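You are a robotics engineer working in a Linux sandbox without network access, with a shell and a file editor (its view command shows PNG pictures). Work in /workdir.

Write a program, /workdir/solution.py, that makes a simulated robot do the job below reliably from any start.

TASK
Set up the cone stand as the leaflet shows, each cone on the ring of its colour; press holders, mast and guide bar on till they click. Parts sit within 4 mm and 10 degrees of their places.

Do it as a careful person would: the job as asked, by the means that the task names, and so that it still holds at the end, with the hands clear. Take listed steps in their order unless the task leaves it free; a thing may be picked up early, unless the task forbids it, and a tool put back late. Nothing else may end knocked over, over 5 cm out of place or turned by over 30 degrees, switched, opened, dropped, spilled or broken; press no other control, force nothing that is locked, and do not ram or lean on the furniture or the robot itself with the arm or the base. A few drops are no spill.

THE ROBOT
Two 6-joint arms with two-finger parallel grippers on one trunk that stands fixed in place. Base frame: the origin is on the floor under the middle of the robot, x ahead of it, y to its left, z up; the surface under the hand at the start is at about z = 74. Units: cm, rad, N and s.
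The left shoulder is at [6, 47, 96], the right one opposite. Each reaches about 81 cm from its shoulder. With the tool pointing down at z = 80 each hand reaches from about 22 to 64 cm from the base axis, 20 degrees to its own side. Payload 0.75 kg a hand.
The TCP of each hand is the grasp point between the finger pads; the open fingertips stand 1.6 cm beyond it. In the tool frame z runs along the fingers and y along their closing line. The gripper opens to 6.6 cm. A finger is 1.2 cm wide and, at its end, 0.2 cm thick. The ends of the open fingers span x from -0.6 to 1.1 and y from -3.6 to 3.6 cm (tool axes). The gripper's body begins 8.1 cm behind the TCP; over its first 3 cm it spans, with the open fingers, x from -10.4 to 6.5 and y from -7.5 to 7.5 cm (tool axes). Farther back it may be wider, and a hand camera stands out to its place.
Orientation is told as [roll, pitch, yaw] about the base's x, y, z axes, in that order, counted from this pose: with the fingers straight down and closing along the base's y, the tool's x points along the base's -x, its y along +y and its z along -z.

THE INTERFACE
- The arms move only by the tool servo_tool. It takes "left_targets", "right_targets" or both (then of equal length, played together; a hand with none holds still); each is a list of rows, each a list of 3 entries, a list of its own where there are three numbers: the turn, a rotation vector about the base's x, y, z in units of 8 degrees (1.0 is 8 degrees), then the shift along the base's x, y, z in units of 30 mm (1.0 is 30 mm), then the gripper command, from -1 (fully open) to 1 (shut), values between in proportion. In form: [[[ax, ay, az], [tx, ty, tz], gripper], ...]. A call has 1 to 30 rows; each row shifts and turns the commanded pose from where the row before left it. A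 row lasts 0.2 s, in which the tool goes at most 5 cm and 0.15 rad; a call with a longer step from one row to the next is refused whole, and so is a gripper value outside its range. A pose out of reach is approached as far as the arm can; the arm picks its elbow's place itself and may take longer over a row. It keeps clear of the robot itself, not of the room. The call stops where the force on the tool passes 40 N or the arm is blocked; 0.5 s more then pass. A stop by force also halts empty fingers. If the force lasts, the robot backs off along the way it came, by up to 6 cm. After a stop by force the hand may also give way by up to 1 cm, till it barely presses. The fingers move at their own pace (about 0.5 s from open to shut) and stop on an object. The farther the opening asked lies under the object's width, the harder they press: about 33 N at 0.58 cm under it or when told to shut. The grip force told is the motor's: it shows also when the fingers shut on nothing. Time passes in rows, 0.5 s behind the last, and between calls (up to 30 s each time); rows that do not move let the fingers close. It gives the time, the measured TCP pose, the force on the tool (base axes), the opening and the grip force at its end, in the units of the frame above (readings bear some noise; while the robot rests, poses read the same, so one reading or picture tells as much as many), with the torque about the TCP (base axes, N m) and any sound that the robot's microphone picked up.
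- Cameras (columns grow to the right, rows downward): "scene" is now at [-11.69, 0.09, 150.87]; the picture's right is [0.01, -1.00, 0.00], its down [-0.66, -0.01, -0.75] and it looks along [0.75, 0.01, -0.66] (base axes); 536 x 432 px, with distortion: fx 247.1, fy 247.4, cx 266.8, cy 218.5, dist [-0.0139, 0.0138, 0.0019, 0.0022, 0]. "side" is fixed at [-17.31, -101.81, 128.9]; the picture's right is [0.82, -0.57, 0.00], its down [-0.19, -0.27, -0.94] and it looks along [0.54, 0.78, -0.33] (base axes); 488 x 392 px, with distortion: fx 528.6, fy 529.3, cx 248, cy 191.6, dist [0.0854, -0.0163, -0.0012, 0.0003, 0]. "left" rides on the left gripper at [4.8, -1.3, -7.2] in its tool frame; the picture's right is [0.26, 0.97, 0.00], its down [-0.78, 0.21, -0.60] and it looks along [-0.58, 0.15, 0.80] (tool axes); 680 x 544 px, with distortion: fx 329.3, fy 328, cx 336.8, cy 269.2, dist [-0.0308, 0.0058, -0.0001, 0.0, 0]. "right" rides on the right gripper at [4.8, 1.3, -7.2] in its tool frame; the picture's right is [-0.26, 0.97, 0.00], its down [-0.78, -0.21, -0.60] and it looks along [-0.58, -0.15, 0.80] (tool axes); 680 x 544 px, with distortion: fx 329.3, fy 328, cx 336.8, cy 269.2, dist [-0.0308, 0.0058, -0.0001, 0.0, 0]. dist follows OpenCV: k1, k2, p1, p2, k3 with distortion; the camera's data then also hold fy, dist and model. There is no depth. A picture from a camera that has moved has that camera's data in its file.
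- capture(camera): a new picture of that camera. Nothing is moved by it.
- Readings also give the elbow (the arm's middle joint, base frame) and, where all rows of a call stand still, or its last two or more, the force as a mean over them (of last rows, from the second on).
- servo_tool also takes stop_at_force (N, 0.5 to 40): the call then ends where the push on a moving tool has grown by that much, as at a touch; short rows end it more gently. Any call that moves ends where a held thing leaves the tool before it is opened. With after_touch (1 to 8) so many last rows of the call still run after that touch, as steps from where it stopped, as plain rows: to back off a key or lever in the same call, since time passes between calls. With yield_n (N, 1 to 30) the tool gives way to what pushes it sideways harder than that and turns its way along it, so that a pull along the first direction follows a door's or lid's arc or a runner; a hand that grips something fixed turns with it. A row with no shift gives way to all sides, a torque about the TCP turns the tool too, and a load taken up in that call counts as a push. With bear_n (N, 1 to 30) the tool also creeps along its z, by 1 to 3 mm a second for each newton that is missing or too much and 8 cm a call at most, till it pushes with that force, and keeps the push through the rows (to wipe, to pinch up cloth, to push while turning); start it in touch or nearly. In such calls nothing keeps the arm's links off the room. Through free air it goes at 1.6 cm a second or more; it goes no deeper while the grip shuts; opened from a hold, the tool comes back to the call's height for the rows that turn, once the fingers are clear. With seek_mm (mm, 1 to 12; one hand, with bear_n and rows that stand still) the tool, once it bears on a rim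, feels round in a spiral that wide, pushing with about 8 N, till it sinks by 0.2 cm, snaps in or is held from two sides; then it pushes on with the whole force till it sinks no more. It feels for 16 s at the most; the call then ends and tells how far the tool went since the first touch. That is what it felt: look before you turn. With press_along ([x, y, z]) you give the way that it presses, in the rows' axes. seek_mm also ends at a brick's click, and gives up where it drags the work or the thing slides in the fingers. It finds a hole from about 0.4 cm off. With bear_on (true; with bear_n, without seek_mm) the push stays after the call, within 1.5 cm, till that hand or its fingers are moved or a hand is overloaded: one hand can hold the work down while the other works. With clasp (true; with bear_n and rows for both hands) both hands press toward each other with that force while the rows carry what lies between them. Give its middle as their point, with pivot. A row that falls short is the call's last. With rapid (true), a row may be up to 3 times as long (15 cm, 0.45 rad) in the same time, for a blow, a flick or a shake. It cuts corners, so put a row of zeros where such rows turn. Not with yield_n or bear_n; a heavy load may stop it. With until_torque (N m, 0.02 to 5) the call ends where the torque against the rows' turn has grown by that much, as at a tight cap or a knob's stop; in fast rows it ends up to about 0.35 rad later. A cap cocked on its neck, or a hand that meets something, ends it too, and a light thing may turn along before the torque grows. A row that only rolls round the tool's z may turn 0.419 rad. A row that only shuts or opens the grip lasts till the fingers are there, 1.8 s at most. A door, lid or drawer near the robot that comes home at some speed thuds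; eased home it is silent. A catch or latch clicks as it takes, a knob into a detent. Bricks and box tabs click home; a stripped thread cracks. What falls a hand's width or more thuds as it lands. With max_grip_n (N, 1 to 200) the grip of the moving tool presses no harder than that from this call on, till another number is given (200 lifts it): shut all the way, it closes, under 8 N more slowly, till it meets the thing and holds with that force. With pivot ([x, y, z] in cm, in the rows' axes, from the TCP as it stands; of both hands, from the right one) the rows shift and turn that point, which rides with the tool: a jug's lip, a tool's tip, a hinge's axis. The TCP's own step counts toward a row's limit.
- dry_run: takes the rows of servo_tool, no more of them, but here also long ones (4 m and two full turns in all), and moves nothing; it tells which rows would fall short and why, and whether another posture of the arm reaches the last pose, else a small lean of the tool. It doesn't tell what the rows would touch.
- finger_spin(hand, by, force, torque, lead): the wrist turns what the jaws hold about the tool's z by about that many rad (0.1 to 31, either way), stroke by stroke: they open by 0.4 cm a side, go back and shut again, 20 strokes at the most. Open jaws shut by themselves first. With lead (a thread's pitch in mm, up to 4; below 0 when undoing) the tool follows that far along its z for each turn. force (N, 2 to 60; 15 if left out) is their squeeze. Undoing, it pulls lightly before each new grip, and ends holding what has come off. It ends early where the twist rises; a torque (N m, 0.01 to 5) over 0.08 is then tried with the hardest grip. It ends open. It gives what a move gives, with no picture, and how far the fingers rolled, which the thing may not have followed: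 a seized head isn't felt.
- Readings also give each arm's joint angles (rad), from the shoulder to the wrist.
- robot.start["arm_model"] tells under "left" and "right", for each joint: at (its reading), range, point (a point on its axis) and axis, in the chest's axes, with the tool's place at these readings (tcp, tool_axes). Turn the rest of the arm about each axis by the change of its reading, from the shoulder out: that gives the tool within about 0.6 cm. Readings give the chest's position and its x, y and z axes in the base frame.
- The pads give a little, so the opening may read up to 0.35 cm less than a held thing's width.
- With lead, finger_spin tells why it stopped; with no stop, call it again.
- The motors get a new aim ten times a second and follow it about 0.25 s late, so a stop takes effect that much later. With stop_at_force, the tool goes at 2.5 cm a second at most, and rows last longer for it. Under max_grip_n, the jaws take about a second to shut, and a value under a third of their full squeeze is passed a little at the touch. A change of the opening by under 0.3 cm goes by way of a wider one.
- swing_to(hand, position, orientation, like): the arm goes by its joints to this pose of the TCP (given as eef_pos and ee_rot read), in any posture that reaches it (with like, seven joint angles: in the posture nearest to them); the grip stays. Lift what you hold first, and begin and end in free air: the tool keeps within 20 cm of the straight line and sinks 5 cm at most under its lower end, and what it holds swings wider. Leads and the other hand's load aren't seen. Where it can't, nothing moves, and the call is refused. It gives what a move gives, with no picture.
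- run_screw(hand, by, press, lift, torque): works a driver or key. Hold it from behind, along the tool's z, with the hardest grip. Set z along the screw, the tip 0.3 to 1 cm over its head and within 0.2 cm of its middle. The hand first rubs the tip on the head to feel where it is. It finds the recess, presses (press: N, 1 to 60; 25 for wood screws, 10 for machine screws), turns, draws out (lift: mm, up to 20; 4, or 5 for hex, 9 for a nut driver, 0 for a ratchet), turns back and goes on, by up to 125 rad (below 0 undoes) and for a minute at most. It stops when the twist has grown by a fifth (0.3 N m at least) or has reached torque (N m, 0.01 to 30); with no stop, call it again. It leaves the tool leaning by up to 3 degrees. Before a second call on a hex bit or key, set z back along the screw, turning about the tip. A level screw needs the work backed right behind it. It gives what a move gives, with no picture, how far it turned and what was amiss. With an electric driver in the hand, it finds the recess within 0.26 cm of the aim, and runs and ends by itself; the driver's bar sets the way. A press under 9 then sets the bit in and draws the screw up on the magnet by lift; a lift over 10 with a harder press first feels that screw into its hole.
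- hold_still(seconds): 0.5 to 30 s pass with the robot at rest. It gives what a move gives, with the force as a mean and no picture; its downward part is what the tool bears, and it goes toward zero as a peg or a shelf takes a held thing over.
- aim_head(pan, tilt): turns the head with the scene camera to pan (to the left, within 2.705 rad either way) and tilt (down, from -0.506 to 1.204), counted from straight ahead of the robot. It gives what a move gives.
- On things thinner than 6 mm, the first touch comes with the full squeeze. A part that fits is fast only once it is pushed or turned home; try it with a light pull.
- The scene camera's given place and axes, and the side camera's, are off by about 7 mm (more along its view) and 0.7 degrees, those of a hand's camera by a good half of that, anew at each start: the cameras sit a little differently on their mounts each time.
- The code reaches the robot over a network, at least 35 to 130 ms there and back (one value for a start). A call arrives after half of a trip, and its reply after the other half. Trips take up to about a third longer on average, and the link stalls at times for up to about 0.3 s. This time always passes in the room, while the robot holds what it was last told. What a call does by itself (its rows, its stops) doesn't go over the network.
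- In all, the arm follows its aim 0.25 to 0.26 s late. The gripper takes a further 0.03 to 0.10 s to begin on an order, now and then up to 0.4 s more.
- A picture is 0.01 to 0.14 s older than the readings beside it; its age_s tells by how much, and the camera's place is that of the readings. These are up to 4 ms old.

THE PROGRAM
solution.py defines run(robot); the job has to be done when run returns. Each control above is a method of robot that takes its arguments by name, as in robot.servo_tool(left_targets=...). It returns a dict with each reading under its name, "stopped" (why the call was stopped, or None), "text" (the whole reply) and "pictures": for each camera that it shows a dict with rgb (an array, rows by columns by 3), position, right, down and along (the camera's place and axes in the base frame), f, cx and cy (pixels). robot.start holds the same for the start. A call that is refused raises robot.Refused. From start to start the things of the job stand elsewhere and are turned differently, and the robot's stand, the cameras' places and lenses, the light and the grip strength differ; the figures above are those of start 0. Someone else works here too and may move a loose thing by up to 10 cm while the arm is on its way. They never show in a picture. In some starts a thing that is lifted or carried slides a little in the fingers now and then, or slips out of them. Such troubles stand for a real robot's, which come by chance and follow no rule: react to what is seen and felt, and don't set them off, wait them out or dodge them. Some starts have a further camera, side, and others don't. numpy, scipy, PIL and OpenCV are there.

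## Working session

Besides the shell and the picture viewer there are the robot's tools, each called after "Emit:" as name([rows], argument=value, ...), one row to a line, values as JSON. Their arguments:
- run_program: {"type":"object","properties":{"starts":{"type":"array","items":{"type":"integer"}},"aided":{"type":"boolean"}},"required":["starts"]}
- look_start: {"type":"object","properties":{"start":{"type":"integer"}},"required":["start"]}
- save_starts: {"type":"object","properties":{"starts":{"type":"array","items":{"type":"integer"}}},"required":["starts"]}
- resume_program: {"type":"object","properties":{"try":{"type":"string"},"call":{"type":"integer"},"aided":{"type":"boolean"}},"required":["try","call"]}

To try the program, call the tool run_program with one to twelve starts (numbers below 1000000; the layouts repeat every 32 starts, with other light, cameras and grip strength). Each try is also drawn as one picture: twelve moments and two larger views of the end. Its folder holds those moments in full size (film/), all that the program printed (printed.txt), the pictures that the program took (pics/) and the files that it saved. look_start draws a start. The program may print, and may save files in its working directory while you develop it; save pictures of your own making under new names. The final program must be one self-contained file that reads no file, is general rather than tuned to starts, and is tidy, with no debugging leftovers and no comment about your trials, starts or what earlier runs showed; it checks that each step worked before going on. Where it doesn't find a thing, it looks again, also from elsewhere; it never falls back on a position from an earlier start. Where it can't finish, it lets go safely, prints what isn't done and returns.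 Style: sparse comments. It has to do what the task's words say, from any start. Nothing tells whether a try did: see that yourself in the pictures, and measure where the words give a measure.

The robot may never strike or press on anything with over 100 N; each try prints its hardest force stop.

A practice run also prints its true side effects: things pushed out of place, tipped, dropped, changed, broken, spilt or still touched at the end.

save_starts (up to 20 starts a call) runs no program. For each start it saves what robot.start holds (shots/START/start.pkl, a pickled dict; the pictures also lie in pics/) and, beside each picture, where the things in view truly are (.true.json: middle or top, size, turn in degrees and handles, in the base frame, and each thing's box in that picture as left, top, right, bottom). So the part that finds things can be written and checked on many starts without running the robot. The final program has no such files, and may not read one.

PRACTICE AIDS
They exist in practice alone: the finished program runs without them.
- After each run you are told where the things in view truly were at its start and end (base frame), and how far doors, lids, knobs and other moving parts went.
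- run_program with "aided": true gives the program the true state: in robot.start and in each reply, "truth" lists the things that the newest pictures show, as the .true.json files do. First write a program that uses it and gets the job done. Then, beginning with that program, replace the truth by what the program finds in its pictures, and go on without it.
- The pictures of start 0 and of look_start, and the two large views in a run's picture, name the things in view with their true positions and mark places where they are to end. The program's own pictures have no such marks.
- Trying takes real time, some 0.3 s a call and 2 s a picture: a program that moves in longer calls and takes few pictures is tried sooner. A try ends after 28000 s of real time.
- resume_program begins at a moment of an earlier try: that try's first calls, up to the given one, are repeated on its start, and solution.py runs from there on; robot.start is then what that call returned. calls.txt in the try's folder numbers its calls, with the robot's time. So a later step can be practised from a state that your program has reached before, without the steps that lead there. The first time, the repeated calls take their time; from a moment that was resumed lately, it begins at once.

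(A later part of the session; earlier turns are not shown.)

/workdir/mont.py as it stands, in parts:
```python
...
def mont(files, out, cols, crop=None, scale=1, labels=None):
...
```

```bash
cd /workdir && cat kin.py base1.py ov.py ringcal.py mont.py; cat shots/0/pics/000_scene.true.json | head -80
```

```text
import numpy as np, cv2
from scipy.spatial.transform import Rotation as Rot
np.set_printoptions(precision=2,suppress=True,linewidth=170)
R0=np.diag([-1.,1,-1])
def rv(v): return cv2.Rodrigues(np.asarray(v,float))[0]
def lg(R): return Rot.from_matrix(R).as_rotvec()
def Ry(a): c,s=np.cos(a),np.sin(a); return np.array([[c,0,s],[0,1,0],[-s,0,c]])
def Rz(a): c,s=np.cos(a),np.sin(a); return np.array([[c,-s,0],[s,c,0],[0,0,1]])
L1,A1,L2,L3=30.585,0.19596,30.0,19.97
def fk(h,q):
    s=1 if h=='right' else -1
    Z=Rz(s*q[0]); F=Z@Ry(q[1]+q[2]); R=F@Rz(s*q[3])@Ry(q[4])@Rz(s*q[5])
    return np.array([5.99,-47*s,96])+L1*(Z@Ry(q[1]+A1))[:,2]+L2*F[:,2]+L3*R[:,2],R
def ik(h,p,R,near=None):
    s=1 if h=='right' else -1
    w=p-L3*R[:,2]-np.array([5.99,-47*s,96]); az=np.arctan2(w[1],w[0]); d=np.linalg.norm(w)
    if d>L1+L2: return None
    e=np.pi-np.arccos((L1*L1+L2*L2-d*d)/(2*L1*L2))
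    a=np.arccos(w[2]/d)-np.arctan2(L2*np.sin(e),L1+L2*np.cos(e))
    q1=a-A1; q2=e+A1
    W=(Rz(az)@Ry(q1+q2)).T@R
    S=[]
    for sg in (1,-1):
        q4=sg*np.arccos(np.clip(W[2,2],-1,1))
        S.append(np.array([s*az,q1,q2,s*np.arctan2(sg*W[1,2],sg*W[0,2]),q4,s*np.arctan2(sg*W[2,1],-sg*W[2,0])]))
    if near is None: return S[0]
    return min(S,key=lambda q:np.abs(q-near).sum())
def rdpose(rd,h): return np.array(rd[h+'_eef_pos'],float), Rot.from_euler('xyz',rd[h+'_ee_rot']).as_matrix()@R0
def rdq(rd,h): return np.delete(np.array(rd[h+'_joint angles']),2)
class Cam:
    def __init__(s,pic):
        s.p=np.array(pic['position'],float); M=np.array([pic['right'],pic['down'],pic['along']],float).T
        u,_,v=np.linalg.svd(M); s.R=u@v
        s.K=np.array([[pic['f'],0,pic['cx']],[0,pic.get('fy',pic['f']),pic['cy']],[0,0,1.]]); s.d=np.array(pic.get('dist',[0]*5),float)
    def pix(s,C):
        x=C[...,0]/C[...,2]; y=C[...,1]/C[...,2]; r=x*x+y*y; k1,k2,p1,p2,k3=s.d
        g=1+r*(k1+r*(k2+r*k3))
        return np.stack([s.K[0,0]*(x*g+2*p1*x*y+p2*(r+2*x*x))+s.K[0,2],s.K[1,1]*(y*g+p1*(r+2*y*y)+2*p2*x*y)+s.K[1,2]],-1)
    def proj(s,X): return s.pix((np.asarray(X)-s.p)@s.R)
    def rays(s,uv):
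        n=cv2.undistortPoints(np.asarray(uv,float).reshape(-1,1,2),s.K,s.d).reshape(-1,2)
        return np.c_[n,np.ones(len(n))]@s.R.T
    def onz(s,uv,z):
        r=s.rays(uv); return s.p+r*((z-s.p[2])/r[:,2])[:,None]
import pickle, time
def ori(az,tilt,roll=0):
    a,t,r=np.radians([az,tilt,roll])
    return Rz(a)@Ry(-t)@R0@Rz(r)
class Bot:
    def __init__(s,robot):
        s.r=robot; s.last=robot.start; s.g={'left':-1,'right':-1}
        s.cmd={h:rdpose(s.last,h) for h in s.g}; s.log=[]
    def play(s,h,poses,hold=0,**kw):
        rows=[]; p0,Rc=s.cmd[h]
        for p,R in poses+[poses[-1]]*hold:
            rows.append([list(lg(R@Rc.T)/np.radians(8)),list((p-p0)/3),s.g[h]]); p0,Rc=p,R
        for i in range(0,len(rows),30):
            s.last=s.r.servo_tool(**{h+'_targets':rows[i:i+30]},**kw)
            for k in s.last:
                if 'reach' in k: print('!!',k,s.last[k])
        s.cmd[h]=(p0,Rc); pm,Rm=rdpose(s.last,h)
        print(h,'t',s.last['clock'],'cmd',p0,'err',pm-p0,np.degrees(lg(Rm@Rc.T)),'q',np.degrees(rdq(s.last,h)).round(),'F',s.last[h+'_contact_force'],'gap',s.last[h+'_finger_gap'],s.last['stopped'])
    def move(s,h,p=None,R=None,g=None,step=3.0,hold=0,**kw):
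        p0,Rc=s.cmd[h]
        p=p0 if p is None else np.array(p,float); R=Rc if R is None else R
        if g is not None: s.g[h]=g
        w=lg(R@Rc.T); n=int(max(1,np.ceil(np.linalg.norm(p-p0)/step),np.ceil(np.linalg.norm(w)/.13)))
        s.play(h,[(p0+(p-p0)*t,rv(w*t)@Rc) for t in np.arange(1,n+1)/n],hold,**kw)
    def jmove(s,h,p,R,near=None):
        q0=ik(h,*s.cmd[h],rdq(s.last,h)); q1=ik(h,np.array(p,float),R,q0 if near is None else near)
        n=int(np.ceil(np.abs(q1-q0).sum()/.13))+1
        s.play(h,[fk(h,q0+(q1-q0)*t) for t in np.arange(1,n+1)/n])
    def cap(s,c,tag=''):
        r=s.r.capture(camera=c); 
        s.log.append(dict(tag=tag,cam=c,pic=dict(r['pictures'][c]),rd={k:v for k,v in s.last.items() if k!='pictures'},truth=r.get('truth')))
        return r
    def save(s,n='log.pkl'): pickle.dump(s.log,open(n,'wb'))
from ringcal import *
geo=(np.array([11.5,4.6,-4.6,-11.5]),2.005,3.245)
def circ(c,r,ax=2,n=48):
    a=np.linspace(0,2*np.pi,n+1); P=np.zeros((n+1,3)); i,j=[(1,2),(0,2),(0,1)][ax]; P[:,i]=r*np.cos(a); P[:,j]=r*np.sin(a); return P+c
def rect(c,a,b): return np.array([[a,b,0],[a,-b,0],[-a,-b,0],[-a,b,0],[a,b,0]])+c
def draw(cam,rgb,curves,box,z,rot=True,gain=1):
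    x0,y0,x1,y1=box
    im=cv2.resize(rgb[y0:y1,x0:x1,::-1],None,fx=z,fy=z,interpolation=cv2.INTER_CUBIC)
    if gain!=1: im=(255*(im/255.)**(1/gain)).astype(np.uint8)
    for C in curves:
        C=np.array(C,float)
        if len(C)<10: C=np.concatenate([np.linspace(C[i],C[i+1],8) for i in range(len(C)-1)])
        u=(cam.proj(C)-[x0,y0]+.5)*z-.5
        cv2.polylines(im,[np.round(u*16).astype(np.int32)],False,(255,0,255),1,cv2.LINE_AA,4)
    return cv2.rotate(im,cv2.ROTATE_180) if rot else im
def around(cam,X,w,h):
    u=cam.proj(np.array(X,float)).astype(int); return max(0,u[0]-w//2),max(0,u[1]-h//2),u[0]+w//2,u[1]+h//2
geo=(np.array([12,4.8,-4.8,-12.]),2.092,3.386)
def ortho(cam,rgb,O,U,V,ur,vr,z=60,gain=1,grid=1.0):
    O,U,V=map(lambda a:np.array(a,float),(O,U,V))
    uu,vv=np.meshgrid(np.arange(ur[0],ur[1],1/z),np.arange(vr[1],vr[0],-1/z))
    m=cam.proj(O+uu[...,None]*U+vv[...,None]*V).astype(np.float32)
    im=cv2.remap(np.ascontiguousarray(rgb[...,::-1]),m[...,0],m[...,1],cv2.INTER_CUBIC)
    if gain!=1: im=(255*(im/255.)**(1/gain)).astype(np.uint8)
    o=im.copy()
    for u in np.arange(np.ceil(ur[0]/grid)*grid,ur[1],grid):
        x=int(round((u-ur[0])*z)); cv2.line(o,(x,0),(x,im.shape[0]),(255,0,255),1); cv2.putText(im,f'{u:g}',(x+2,12),0,.4,(255,255,0),1);cv2.putText(o,f'{u:g}',(x+2,12),0,.4,(255,255,0),1)
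    for v in np.arange(np.ceil(vr[0]/grid)*grid,vr[1],grid):
        y=int(round((vr[1]-v)*z)); cv2.line(o,(0,y),(im.shape[1],y),(255,0,255),1); cv2.putText(im,f'{v:g}',(2,y-2),0,.4,(255,255,0),1);cv2.putText(o,f'{v:g}',(2,y-2),0,.4,(255,255,0),1)
    return cv2.addWeighted(im,.6,o,.4,0)
from kin import *
import pickle
from scipy.optimize import least_squares
from scipy.ndimage import map_coordinates
def classes(rgb):
    hsv=cv2.cvtColor(cv2.GaussianBlur(rgb,(0,0),0.8),cv2.COLOR_RGB2HSV_FULL).astype(float)
    h=hsv[...,0]*360/256; s=hsv[...,1]/255; v=hsv[...,2]
    return [(h>40)&(h<65)&(s>.5)&(v>120),(h>90)&(h<170)&(s>.35)&(v>50),((h>345)|(h<12))&(s>.55)&(v>80),(h>195)&(h<245)&(s>.35)&(v>60)],(s<.3)&(v>130)
YS=np.array([11.6,4.6,-4.6,-11.6])
def coarse(cam,rgb,B):
    cl,wh=classes(rgb); a=np.linspace(0,2*np.pi,24,endpoint=False); C=np.c_[np.cos(a),np.sin(a),0*a]
    best=(-1,)
    H,W=wh.shape
    for roll in np.radians(np.arange(-8,9,2)):
        c2=Cam.__new__(Cam); c2.__dict__=dict(cam.__dict__); c2.R=cam.R@Rz(roll)
        sh=np.stack(np.meshgrid(np.arange(-60,61,3),np.arange(-60,61,3)),-1).reshape(-1,1,2); sc=0
        for k in range(4):
            for r,m in ((2.7,cl[k]),(1.3,wh)):
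                uv=np.round(c2.proj(B+[0,YS[k],0]+r*C)+sh).astype(int)
                ok=(uv[...,0]>=0)&(uv[...,0]<W)&(uv[...,1]>=0)&(uv[...,1]<H)
                sc=sc+(m[uv[...,1].clip(0,H-1),uv[...,0].clip(0,W-1)]&ok).sum(1)*(1 if r>2 else .4)
        i=np.argmax(sc)
        if sc[i]>best[0]: best=(sc[i],c2,sh[i,0])
    _,c2,sh=best
    u=c2.proj(B); r0=c2.rays(u)[0]; r1=c2.rays(u+sh)[0]
    w=np.cross(r1/np.linalg.norm(r1),r0/np.linalg.norm(r0)); c2.R=rv(w)@c2.R
    return c2,best[0]
def edges(cam,rgb,B,ys,ri,ro,rng):
    cl,wh=classes(rgb); W=cv2.GaussianBlur(rgb.astype(np.float32),(0,0),0.7).min(2)
    a=np.linspace(0,2*np.pi,60,endpoint=False); C=np.c_[np.cos(a),np.sin(a),0*a]; T=np.c_[-np.sin(a),np.cos(a),0*a]
    out=[]
    s=np.arange(-rng-3,rng+3.1,.5)
    for k in range(4):
        for j,(r,sg) in enumerate(((ri,-1),(ro,1))):
            X=B+[0,ys[k],0]+r*C; u=cam.proj(X); t=cam.proj(X+.01*T)-u; n=np.c_[t[:,1],-t[:,0]]; n/=np.linalg.norm(n,axis=1)[:,None]
            n*=np.sign(((cam.proj(X+.01*C)-u)*n).sum(1))[:,None]*sg
            P=u[:,None]+n[:,None]*s[None,:,None]
            f=lambda im,o:map_coordinates(im.astype(np.float32),[P[...,1],P[...,0]],order=o,cval=0)
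            pr=f(W,1); g=pr[:,8:-4]-pr[:,4:-8]; ok=(f(cl[k],0)[:,1:-11]>0)&(f(wh,0)[:,11:-1]>0)
            g2=g*ok; i=g2.argmax(1).clip(1,g.shape[1]-2); ar=np.arange(len(i))
            a0,b0,c0=g[ar,i-1],g[ar,i],g[ar,i+1]; off=s[6:-6][i]+.5*np.clip(.5*(a0-c0)/(a0-2*b0+c0-1e-6),-1,1)
            for m in np.where(g2[ar,i]>20)[0]: out.append((k,j,*(u[m]+n[m]*off[m])))
    return np.array(out).reshape(-1,4)
def resid(cam,E,B,ys,ri,ro):
    X=cam.onz(E[:,2:],B[2]); c=B+np.c_[0*E[:,0],ys[E[:,0].astype(int)],0*E[:,0]]
    d=X-c; r=np.linalg.norm(d,axis=1); rr=np.where(E[:,1]>0,ro,ri); d/=r[:,None]
    P=c+d*rr[:,None]; u=cam.proj(P); t=cam.proj(P+.01*np.c_[-d[:,1],d[:,0],0*r])-u; n=np.c_[t[:,1],-t[:,0]]; n/=np.linalg.norm(n,axis=1)[:,None]
    return ((E[:,2:]-u)*n).sum(1)
def moved(cam,x):
    c=Cam.__new__(Cam); c.__dict__=dict(cam.__dict__); c.p=cam.p+x[:3]; c.R=rv(x[3:6])@cam.R; return c
def solve(pic,B,geo=(YS,1.95,3.35)):
    cam=Cam(pic); rgb=pic['rgb']; c,sc=coarse(cam,rgb,B)
    for rng in (10,6,3,2):
        E=edges(c,rgb,B,*geo,rng)
        if len(E)<40: return None,E,9
        r=least_squares(lambda x:np.r_[resid(moved(c,x),E,B,*geo),x[:3],x[3:]*10],np.zeros(6),loss='soft_l1',f_scale=.5); c=moved(c,r.x)
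    return c,E,np.median(np.abs(r.fun))
if __name__=='__main__':
    L=pickle.load(open('runs/005_start25/log.pkl','rb')); B=np.array([53,.5,77.3]); V=[]
    for l in L:
        c,E,e=solve(l['pic'],B)
        if c is not None and len(E)>200: V.append((c,E))
    V=V[:14]
    def f(x):
        ys=np.array([11.6,x[0],-x[0],-11.6])
        return np.concatenate([resid(moved(c,x[3+6*i:9+6*i]),E,B,ys,x[1],x[2]) for i,(c,E) in enumerate(V)])
    r=least_squares(f,np.r_[4.6,1.95,3.35,np.zeros(6*len(V))],loss='soft_l1',f_scale=.5,max_nfev=15)
    print(len(V),r.x[:3].round(3).tolist(),np.median(np.abs(r.fun)))
import sys, cv2, numpy as np
def mont(files, out, cols, crop=None, scale=1, labels=None):
    ims=[]
    for i,f in enumerate(files):
        im=cv2.imread(f) if isinstance(f,str) else f
        if crop: im=im[crop[1]:crop[3],crop[0]:crop[2]]
        im=cv2.resize(im,None,fx=scale,fy=scale,interpolation=cv2.INTER_CUBIC if scale>1 else cv2.INTER_AREA)
        if labels: cv2.putText(im,str(labels[i]),(4,16),0,0.55,(0,255,255),2)
        ims.append(im)
    h=max(i.shape[0] for i in ims); w=max(i.shape[1] for i in ims)
    rows=(len(ims)+cols-1)//cols
    M=np.zeros((rows*h,cols*w,3),np.uint8)
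    for k,i in enumerate(ims):
        M[k//cols*h:k//cols*h+i.shape[0],k%cols*w:k%cols*w+i.shape[1]]=i
    cv2.imwrite(out,M)
{"time_s": 0.0, "things": [{"name": "overlock cone", "centre": [43.2, -35.3, 79.3], "size": [5.6, 5.6, 10.6], "yaw": 91.0, "tilt": 0, "foot_top_z": [74.0, 84.6], "box": [359, 252, 379, 278]}, {"name": "overlock cone", "centre": [52.7, 30.9, 80.6], "size": [5.6, 5.6, 10.6], "yaw": -54.0, "tilt": 0, "foot_top_z": [75.3, 85.9], "box": [184, 227, 201, 252]}, {"name": "overlock cone", "centre": [54.6, -34.8, 79.3], "size": [5.6, 5.6, 10.6], "yaw": 179.0, "tilt": 0, "foot_top_z": [74.0, 84.6], "box": [351, 229, 369, 254]}, {"name": "overlock cone", "centre": [40.7, 39.7, 76.3], "size": [5.6, 5.6, 10.6], "yaw": -165.0, "tilt": 96, "foot_top_z": [72.2, 80.5], "box": [147, 262, 179, 277]}, {"name": "cone holder", "centre": [64.0, 32.7, 77.0], "size": [4.8, 4.8, 4.2], "yaw": -106.0, "tilt": 31, "foot_top_z": [73.7, 80.3], "box": [190, 219, 203, 232]}, {"name": "cone holder", "centre": [41.8, 21.5, 77.4], "size": [4.8, 4.8, 4.2], "yaw": 23.0, "tilt": 0, "foot_top_z": [75.3, 79.5], "box": [206, 260, 219, 276]}, {"name": "cone holder", "centre": [42.5, -24.0, 77.4], "size": [4.8, 4.8, 4.2], "yaw": -57.0, "tilt": 0, "foot_top_z": [75.3, 79.5], "box": [330, 261, 344, 277]}, {"name": "cone holder", "centre": [65.0, -27.4, 77.4], "size": [4.8, 4.8, 4.2], "yaw": -111.0, "tilt": 0, "foot_top_z": [75.3, 79.5], "box": [329, 219, 340, 232]}, {"name": "stand mast", "centre": [47.5, 0.6, 76.6], "size": [1.6, 1.6, 25.2], "yaw": -116.0, "tilt": 90, "foot_top_z": [75.8, 77.4], "box": [237, 254, 303, 259]}, {"name": "guide bar", "centre": [41.7, 0.5, 76.3], "size": [26.0, 1.6, 1.7], "yaw": -90.0, "tilt": 0, "foot_top_z": [75.5, 77.2], "box": [233, 267, 306, 273]}, {"name":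 "cone stand board", "centre": [52.5, 0.5, 75.3], "size": [62.0, 30.0, 2.7], "yaw": -90.0, "tilt": 0, "foot_top_z": [74.0, 76.7], "box": [183, 223, 357, 286]}, {"name": "stand base", "centre": [58.0, 0.5, 78.3], "size": [31.0, 9.2, 6.0], "yaw": -90.0, "tilt": 0, "foot_top_z": [75.3, 81.3], "box": [232, 227, 309, 248]}]}
```

View /workdir/start0/pics/000_scene.png

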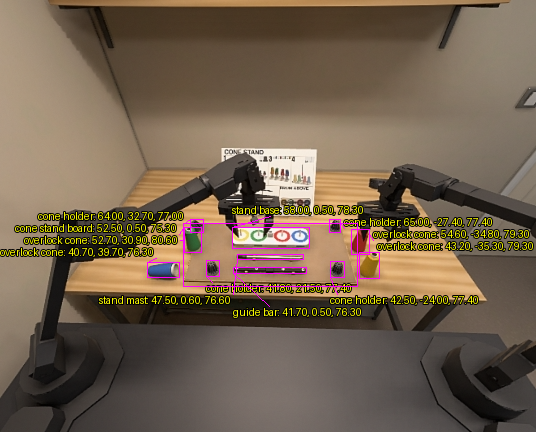

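```bash
cd /workdir && ls runs/* | head -60; ls runs/004_start0/pics runs/005_start5/pics runs/005_start25/pics runs/006_start25/pics | head -150; python3 -c "
import pickle
for r in ['004_start0','005_start5','005_start25','006_start25']:
    L=pickle.load(open(f'runs/{r}/log.pkl','rb'))
    print(r,[(i,l['tag'],l['cam']) for i,l in enumerate(L)])
"
```

```text
runs/003_start4:
pics

runs/004_start0:
calls.txt
film
film.png
log.pkl
pics
printed.txt
solution.py

runs/005_start25:
calls.txt
film
film.png
log.pkl
moves.pkl
pics
printed.txt
solution.py

runs/005_start5:
calls.txt
film
film.png
log.pkl
moves.pkl
pics
printed.txt
solution.py

runs/006_start25:
calls.txt
film
film.png
log.pkl
pics
printed.txt
solution.py
runs/004_start0/pics:
000_left.json
000_left.png
000_right.json
000_right.png
000_scene.json
000_scene.png
000_side.json
000_side.png
002_left.json
002_left.png
005_left.json
005_left.png
007_left.json
007_left.png
010_left.json
010_left.png
012_left.json
012_left.png
014_left.json
014_left.png
016_left.json
016_left.png
020_left.json
020_left.png
022_left.json
022_left.png
024_left.json
024_left.png
027_left.json
027_left.png
029_left.json
029_left.png
033_right.json
033_right.png
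035_right.json
035_right.png
037_right.json
037_right.png
041_right.json
041_right.png
042_scene.json
042_scene.png
043_side.json
043_side.png

runs/005_start25/pics:
000_left.json
000_left.png
000_right.json
000_right.png
000_scene.json
000_scene.png
000_side.json
000_side.png
003_left.json
003_left.png
006_left.json
006_left.png
008_left.json
008_left.png
010_left.json
010_left.png
012_left.json
012_left.png
015_left.json
015_left.png
017_left.json
017_left.png
019_left.json
019_left.png
021_left.json
021_left.png
024_left.json
024_left.png
026_left.json
026_left.png
028_left.json
028_left.png
031_left.json
031_left.png
033_left.json
033_left.png
035_left.json
035_left.png
038_left.json
038_left.png
040_left.json
040_left.png
042_left.json
042_left.png
126_right.json
126_right.png
128_right.json
128_right.png
131_right.json
131_right.png
133_right.json
133_right.png
135_right.json
135_right.png
138_right.json
138_right.png
140_right.json
140_right.png
142_right.json
142_right.png
144_right.json
144_right.png
147_right.json
147_right.png
149_right.json
149_right.png
151_right.json
151_right.png
153_right.json
153_right.png
156_right.json
156_right.png
158_right.json
158_right.png
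160_right.json
160_right.png
162_right.json
162_right.png
165_right.json
165_right.png

runs/005_start5/pics:
000_left.json
000_left.png
000_right.json
000_right.png
000_scene.json
000_scene.png
000_side.json
000_side.png
003_left.json
003_left.png
006_left.json
006_left.png
008_left.json
008_left.png
010_left.json
010_left.png
012_left.json
012_left.png
015_left.json
015_left.png
017_left.json
004_start0 [(0, '', 'left'), (1, 'leaflet', 'left'), (2, 'leaflet', 'left'), (3, 'base', 'left'), (4, 'base', 'left'), (5, 'mast', 'left'), (6, 'mast', 'left'), (7, 'holder', 'left'), (8, 'holder', 'left'), (9, 'holder', 'left'), (10, 'cone', 'left'), (11, 'cone', 'left'), (12, 'mast', 'right'), (13, 'mast', 'right'), (14, 'bar', 'right'), (15, 'cone', 'right'), (16, '', 'scene'), (17, '', 'side')]
005_start5 [(0, 'cal', 'left'), (1, 'cal', 'left'), (2, 'cal', 'left'), (3, 'cal', 'left'), (4, 'cal', 'left'), (5, 'cal', 'left'), (6, 'cal', 'left'), (7, 'cal', 'left'), (8, 'cal', 'left'), (9, 'cal', 'left'), (10, 'cal', 'left'), (11, 'cal', 'left'), (12, 'cal', 'left'), (13, 'cal', 'left'), (14, 'cal', 'left'), (15, 'cal', 'left'), (16, 'cal', 'left'), (17, 'cal', 'left'), (18, 'cal', 'right'), (19, 'cal', 'right'), (20, 'cal', 'right'), (21, 'cal', 'right'), (22, 'cal', 'right'), (23, 'cal', 'right'), (24, 'cal', 'right'), (25, 'cal', 'right'), (26, 'cal', 'right'), (27, 'cal', 'right'), (28, 'cal', 'right'), (29, 'cal', 'right'), (30, 'cal', 'right'), (31, 'cal', 'right'), (32, 'cal', 'right'), (33, 'cal', 'right'), (34, 'cal', 'right'), (35, 'cal', 'right')]
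005_start25 [(0, 'cal', 'left'), (1, 'cal', 'left'), (2, 'cal', 'left'), (3, 'cal', 'left'), (4, 'cal', 'left'), (5, 'cal', 'left'), (6, 'cal', 'left'), (7, 'cal', 'left'), (8, 'cal', 'left'), (9, 'cal', 'left'), (10, 'cal', 'left'), (11, 'cal', 'left'), (12, 'cal', 'left'), (13, 'cal', 'left'), (14, 'cal', 'left'), (15, 'cal', 'left'), (16, 'cal', 'left'), (17, 'cal', 'left'), (18, 'cal', 'right'), (19, 'cal', 'right'), (20, 'cal', 'right'), (21, 'cal', 'right'), (22, 'cal', 'right'), (23, 'cal', 'right'), (24, 'cal', 'right'), (25, 'cal', 'right'), (26, 'cal', 'right'), (27, 'cal', 'right'), (28, 'cal', 'right'), (29, 'cal', 'right'), (30, 'cal', 'right'), (31, 'cal', 'right'), (32, 'cal', 'right'), (33, 'cal', 'right'), (34, 'cal', 'right'), (35, 'cal', 'right')]
006_start25 [(0, 'fing', 'left'), (1, 'fing', 'left'), (2, 'fing', 'left'), (3, 'fing', 'left'), (4, 'fing', 'left'), (5, 'fing', 'right'), (6, 'fing', 'right'), (7, 'fing', 'right'), (8, 'fing', 'right'), (9, 'fing', 'right'), (10, 'side', 'right'), (11, 'back', 'right'), (12, 'diag', 'right'), (13, 'front', 'right'), (14, 'side', 'right'), (15, '', 'side')]
```

```bash
cd /workdir && python3 -c "
from dev import *
L=pickle.load(open('runs/004_start0/log.pkl','rb'))
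ims=[cv2.rotate(L[i]['pic']['rgb'][...,::-1].copy(),cv2.ROTATE_180) for i in (2,4,8,9,10,11)]
mont(ims,'v/a.png',3,scale=1)
"
```

```text
(no output)
```

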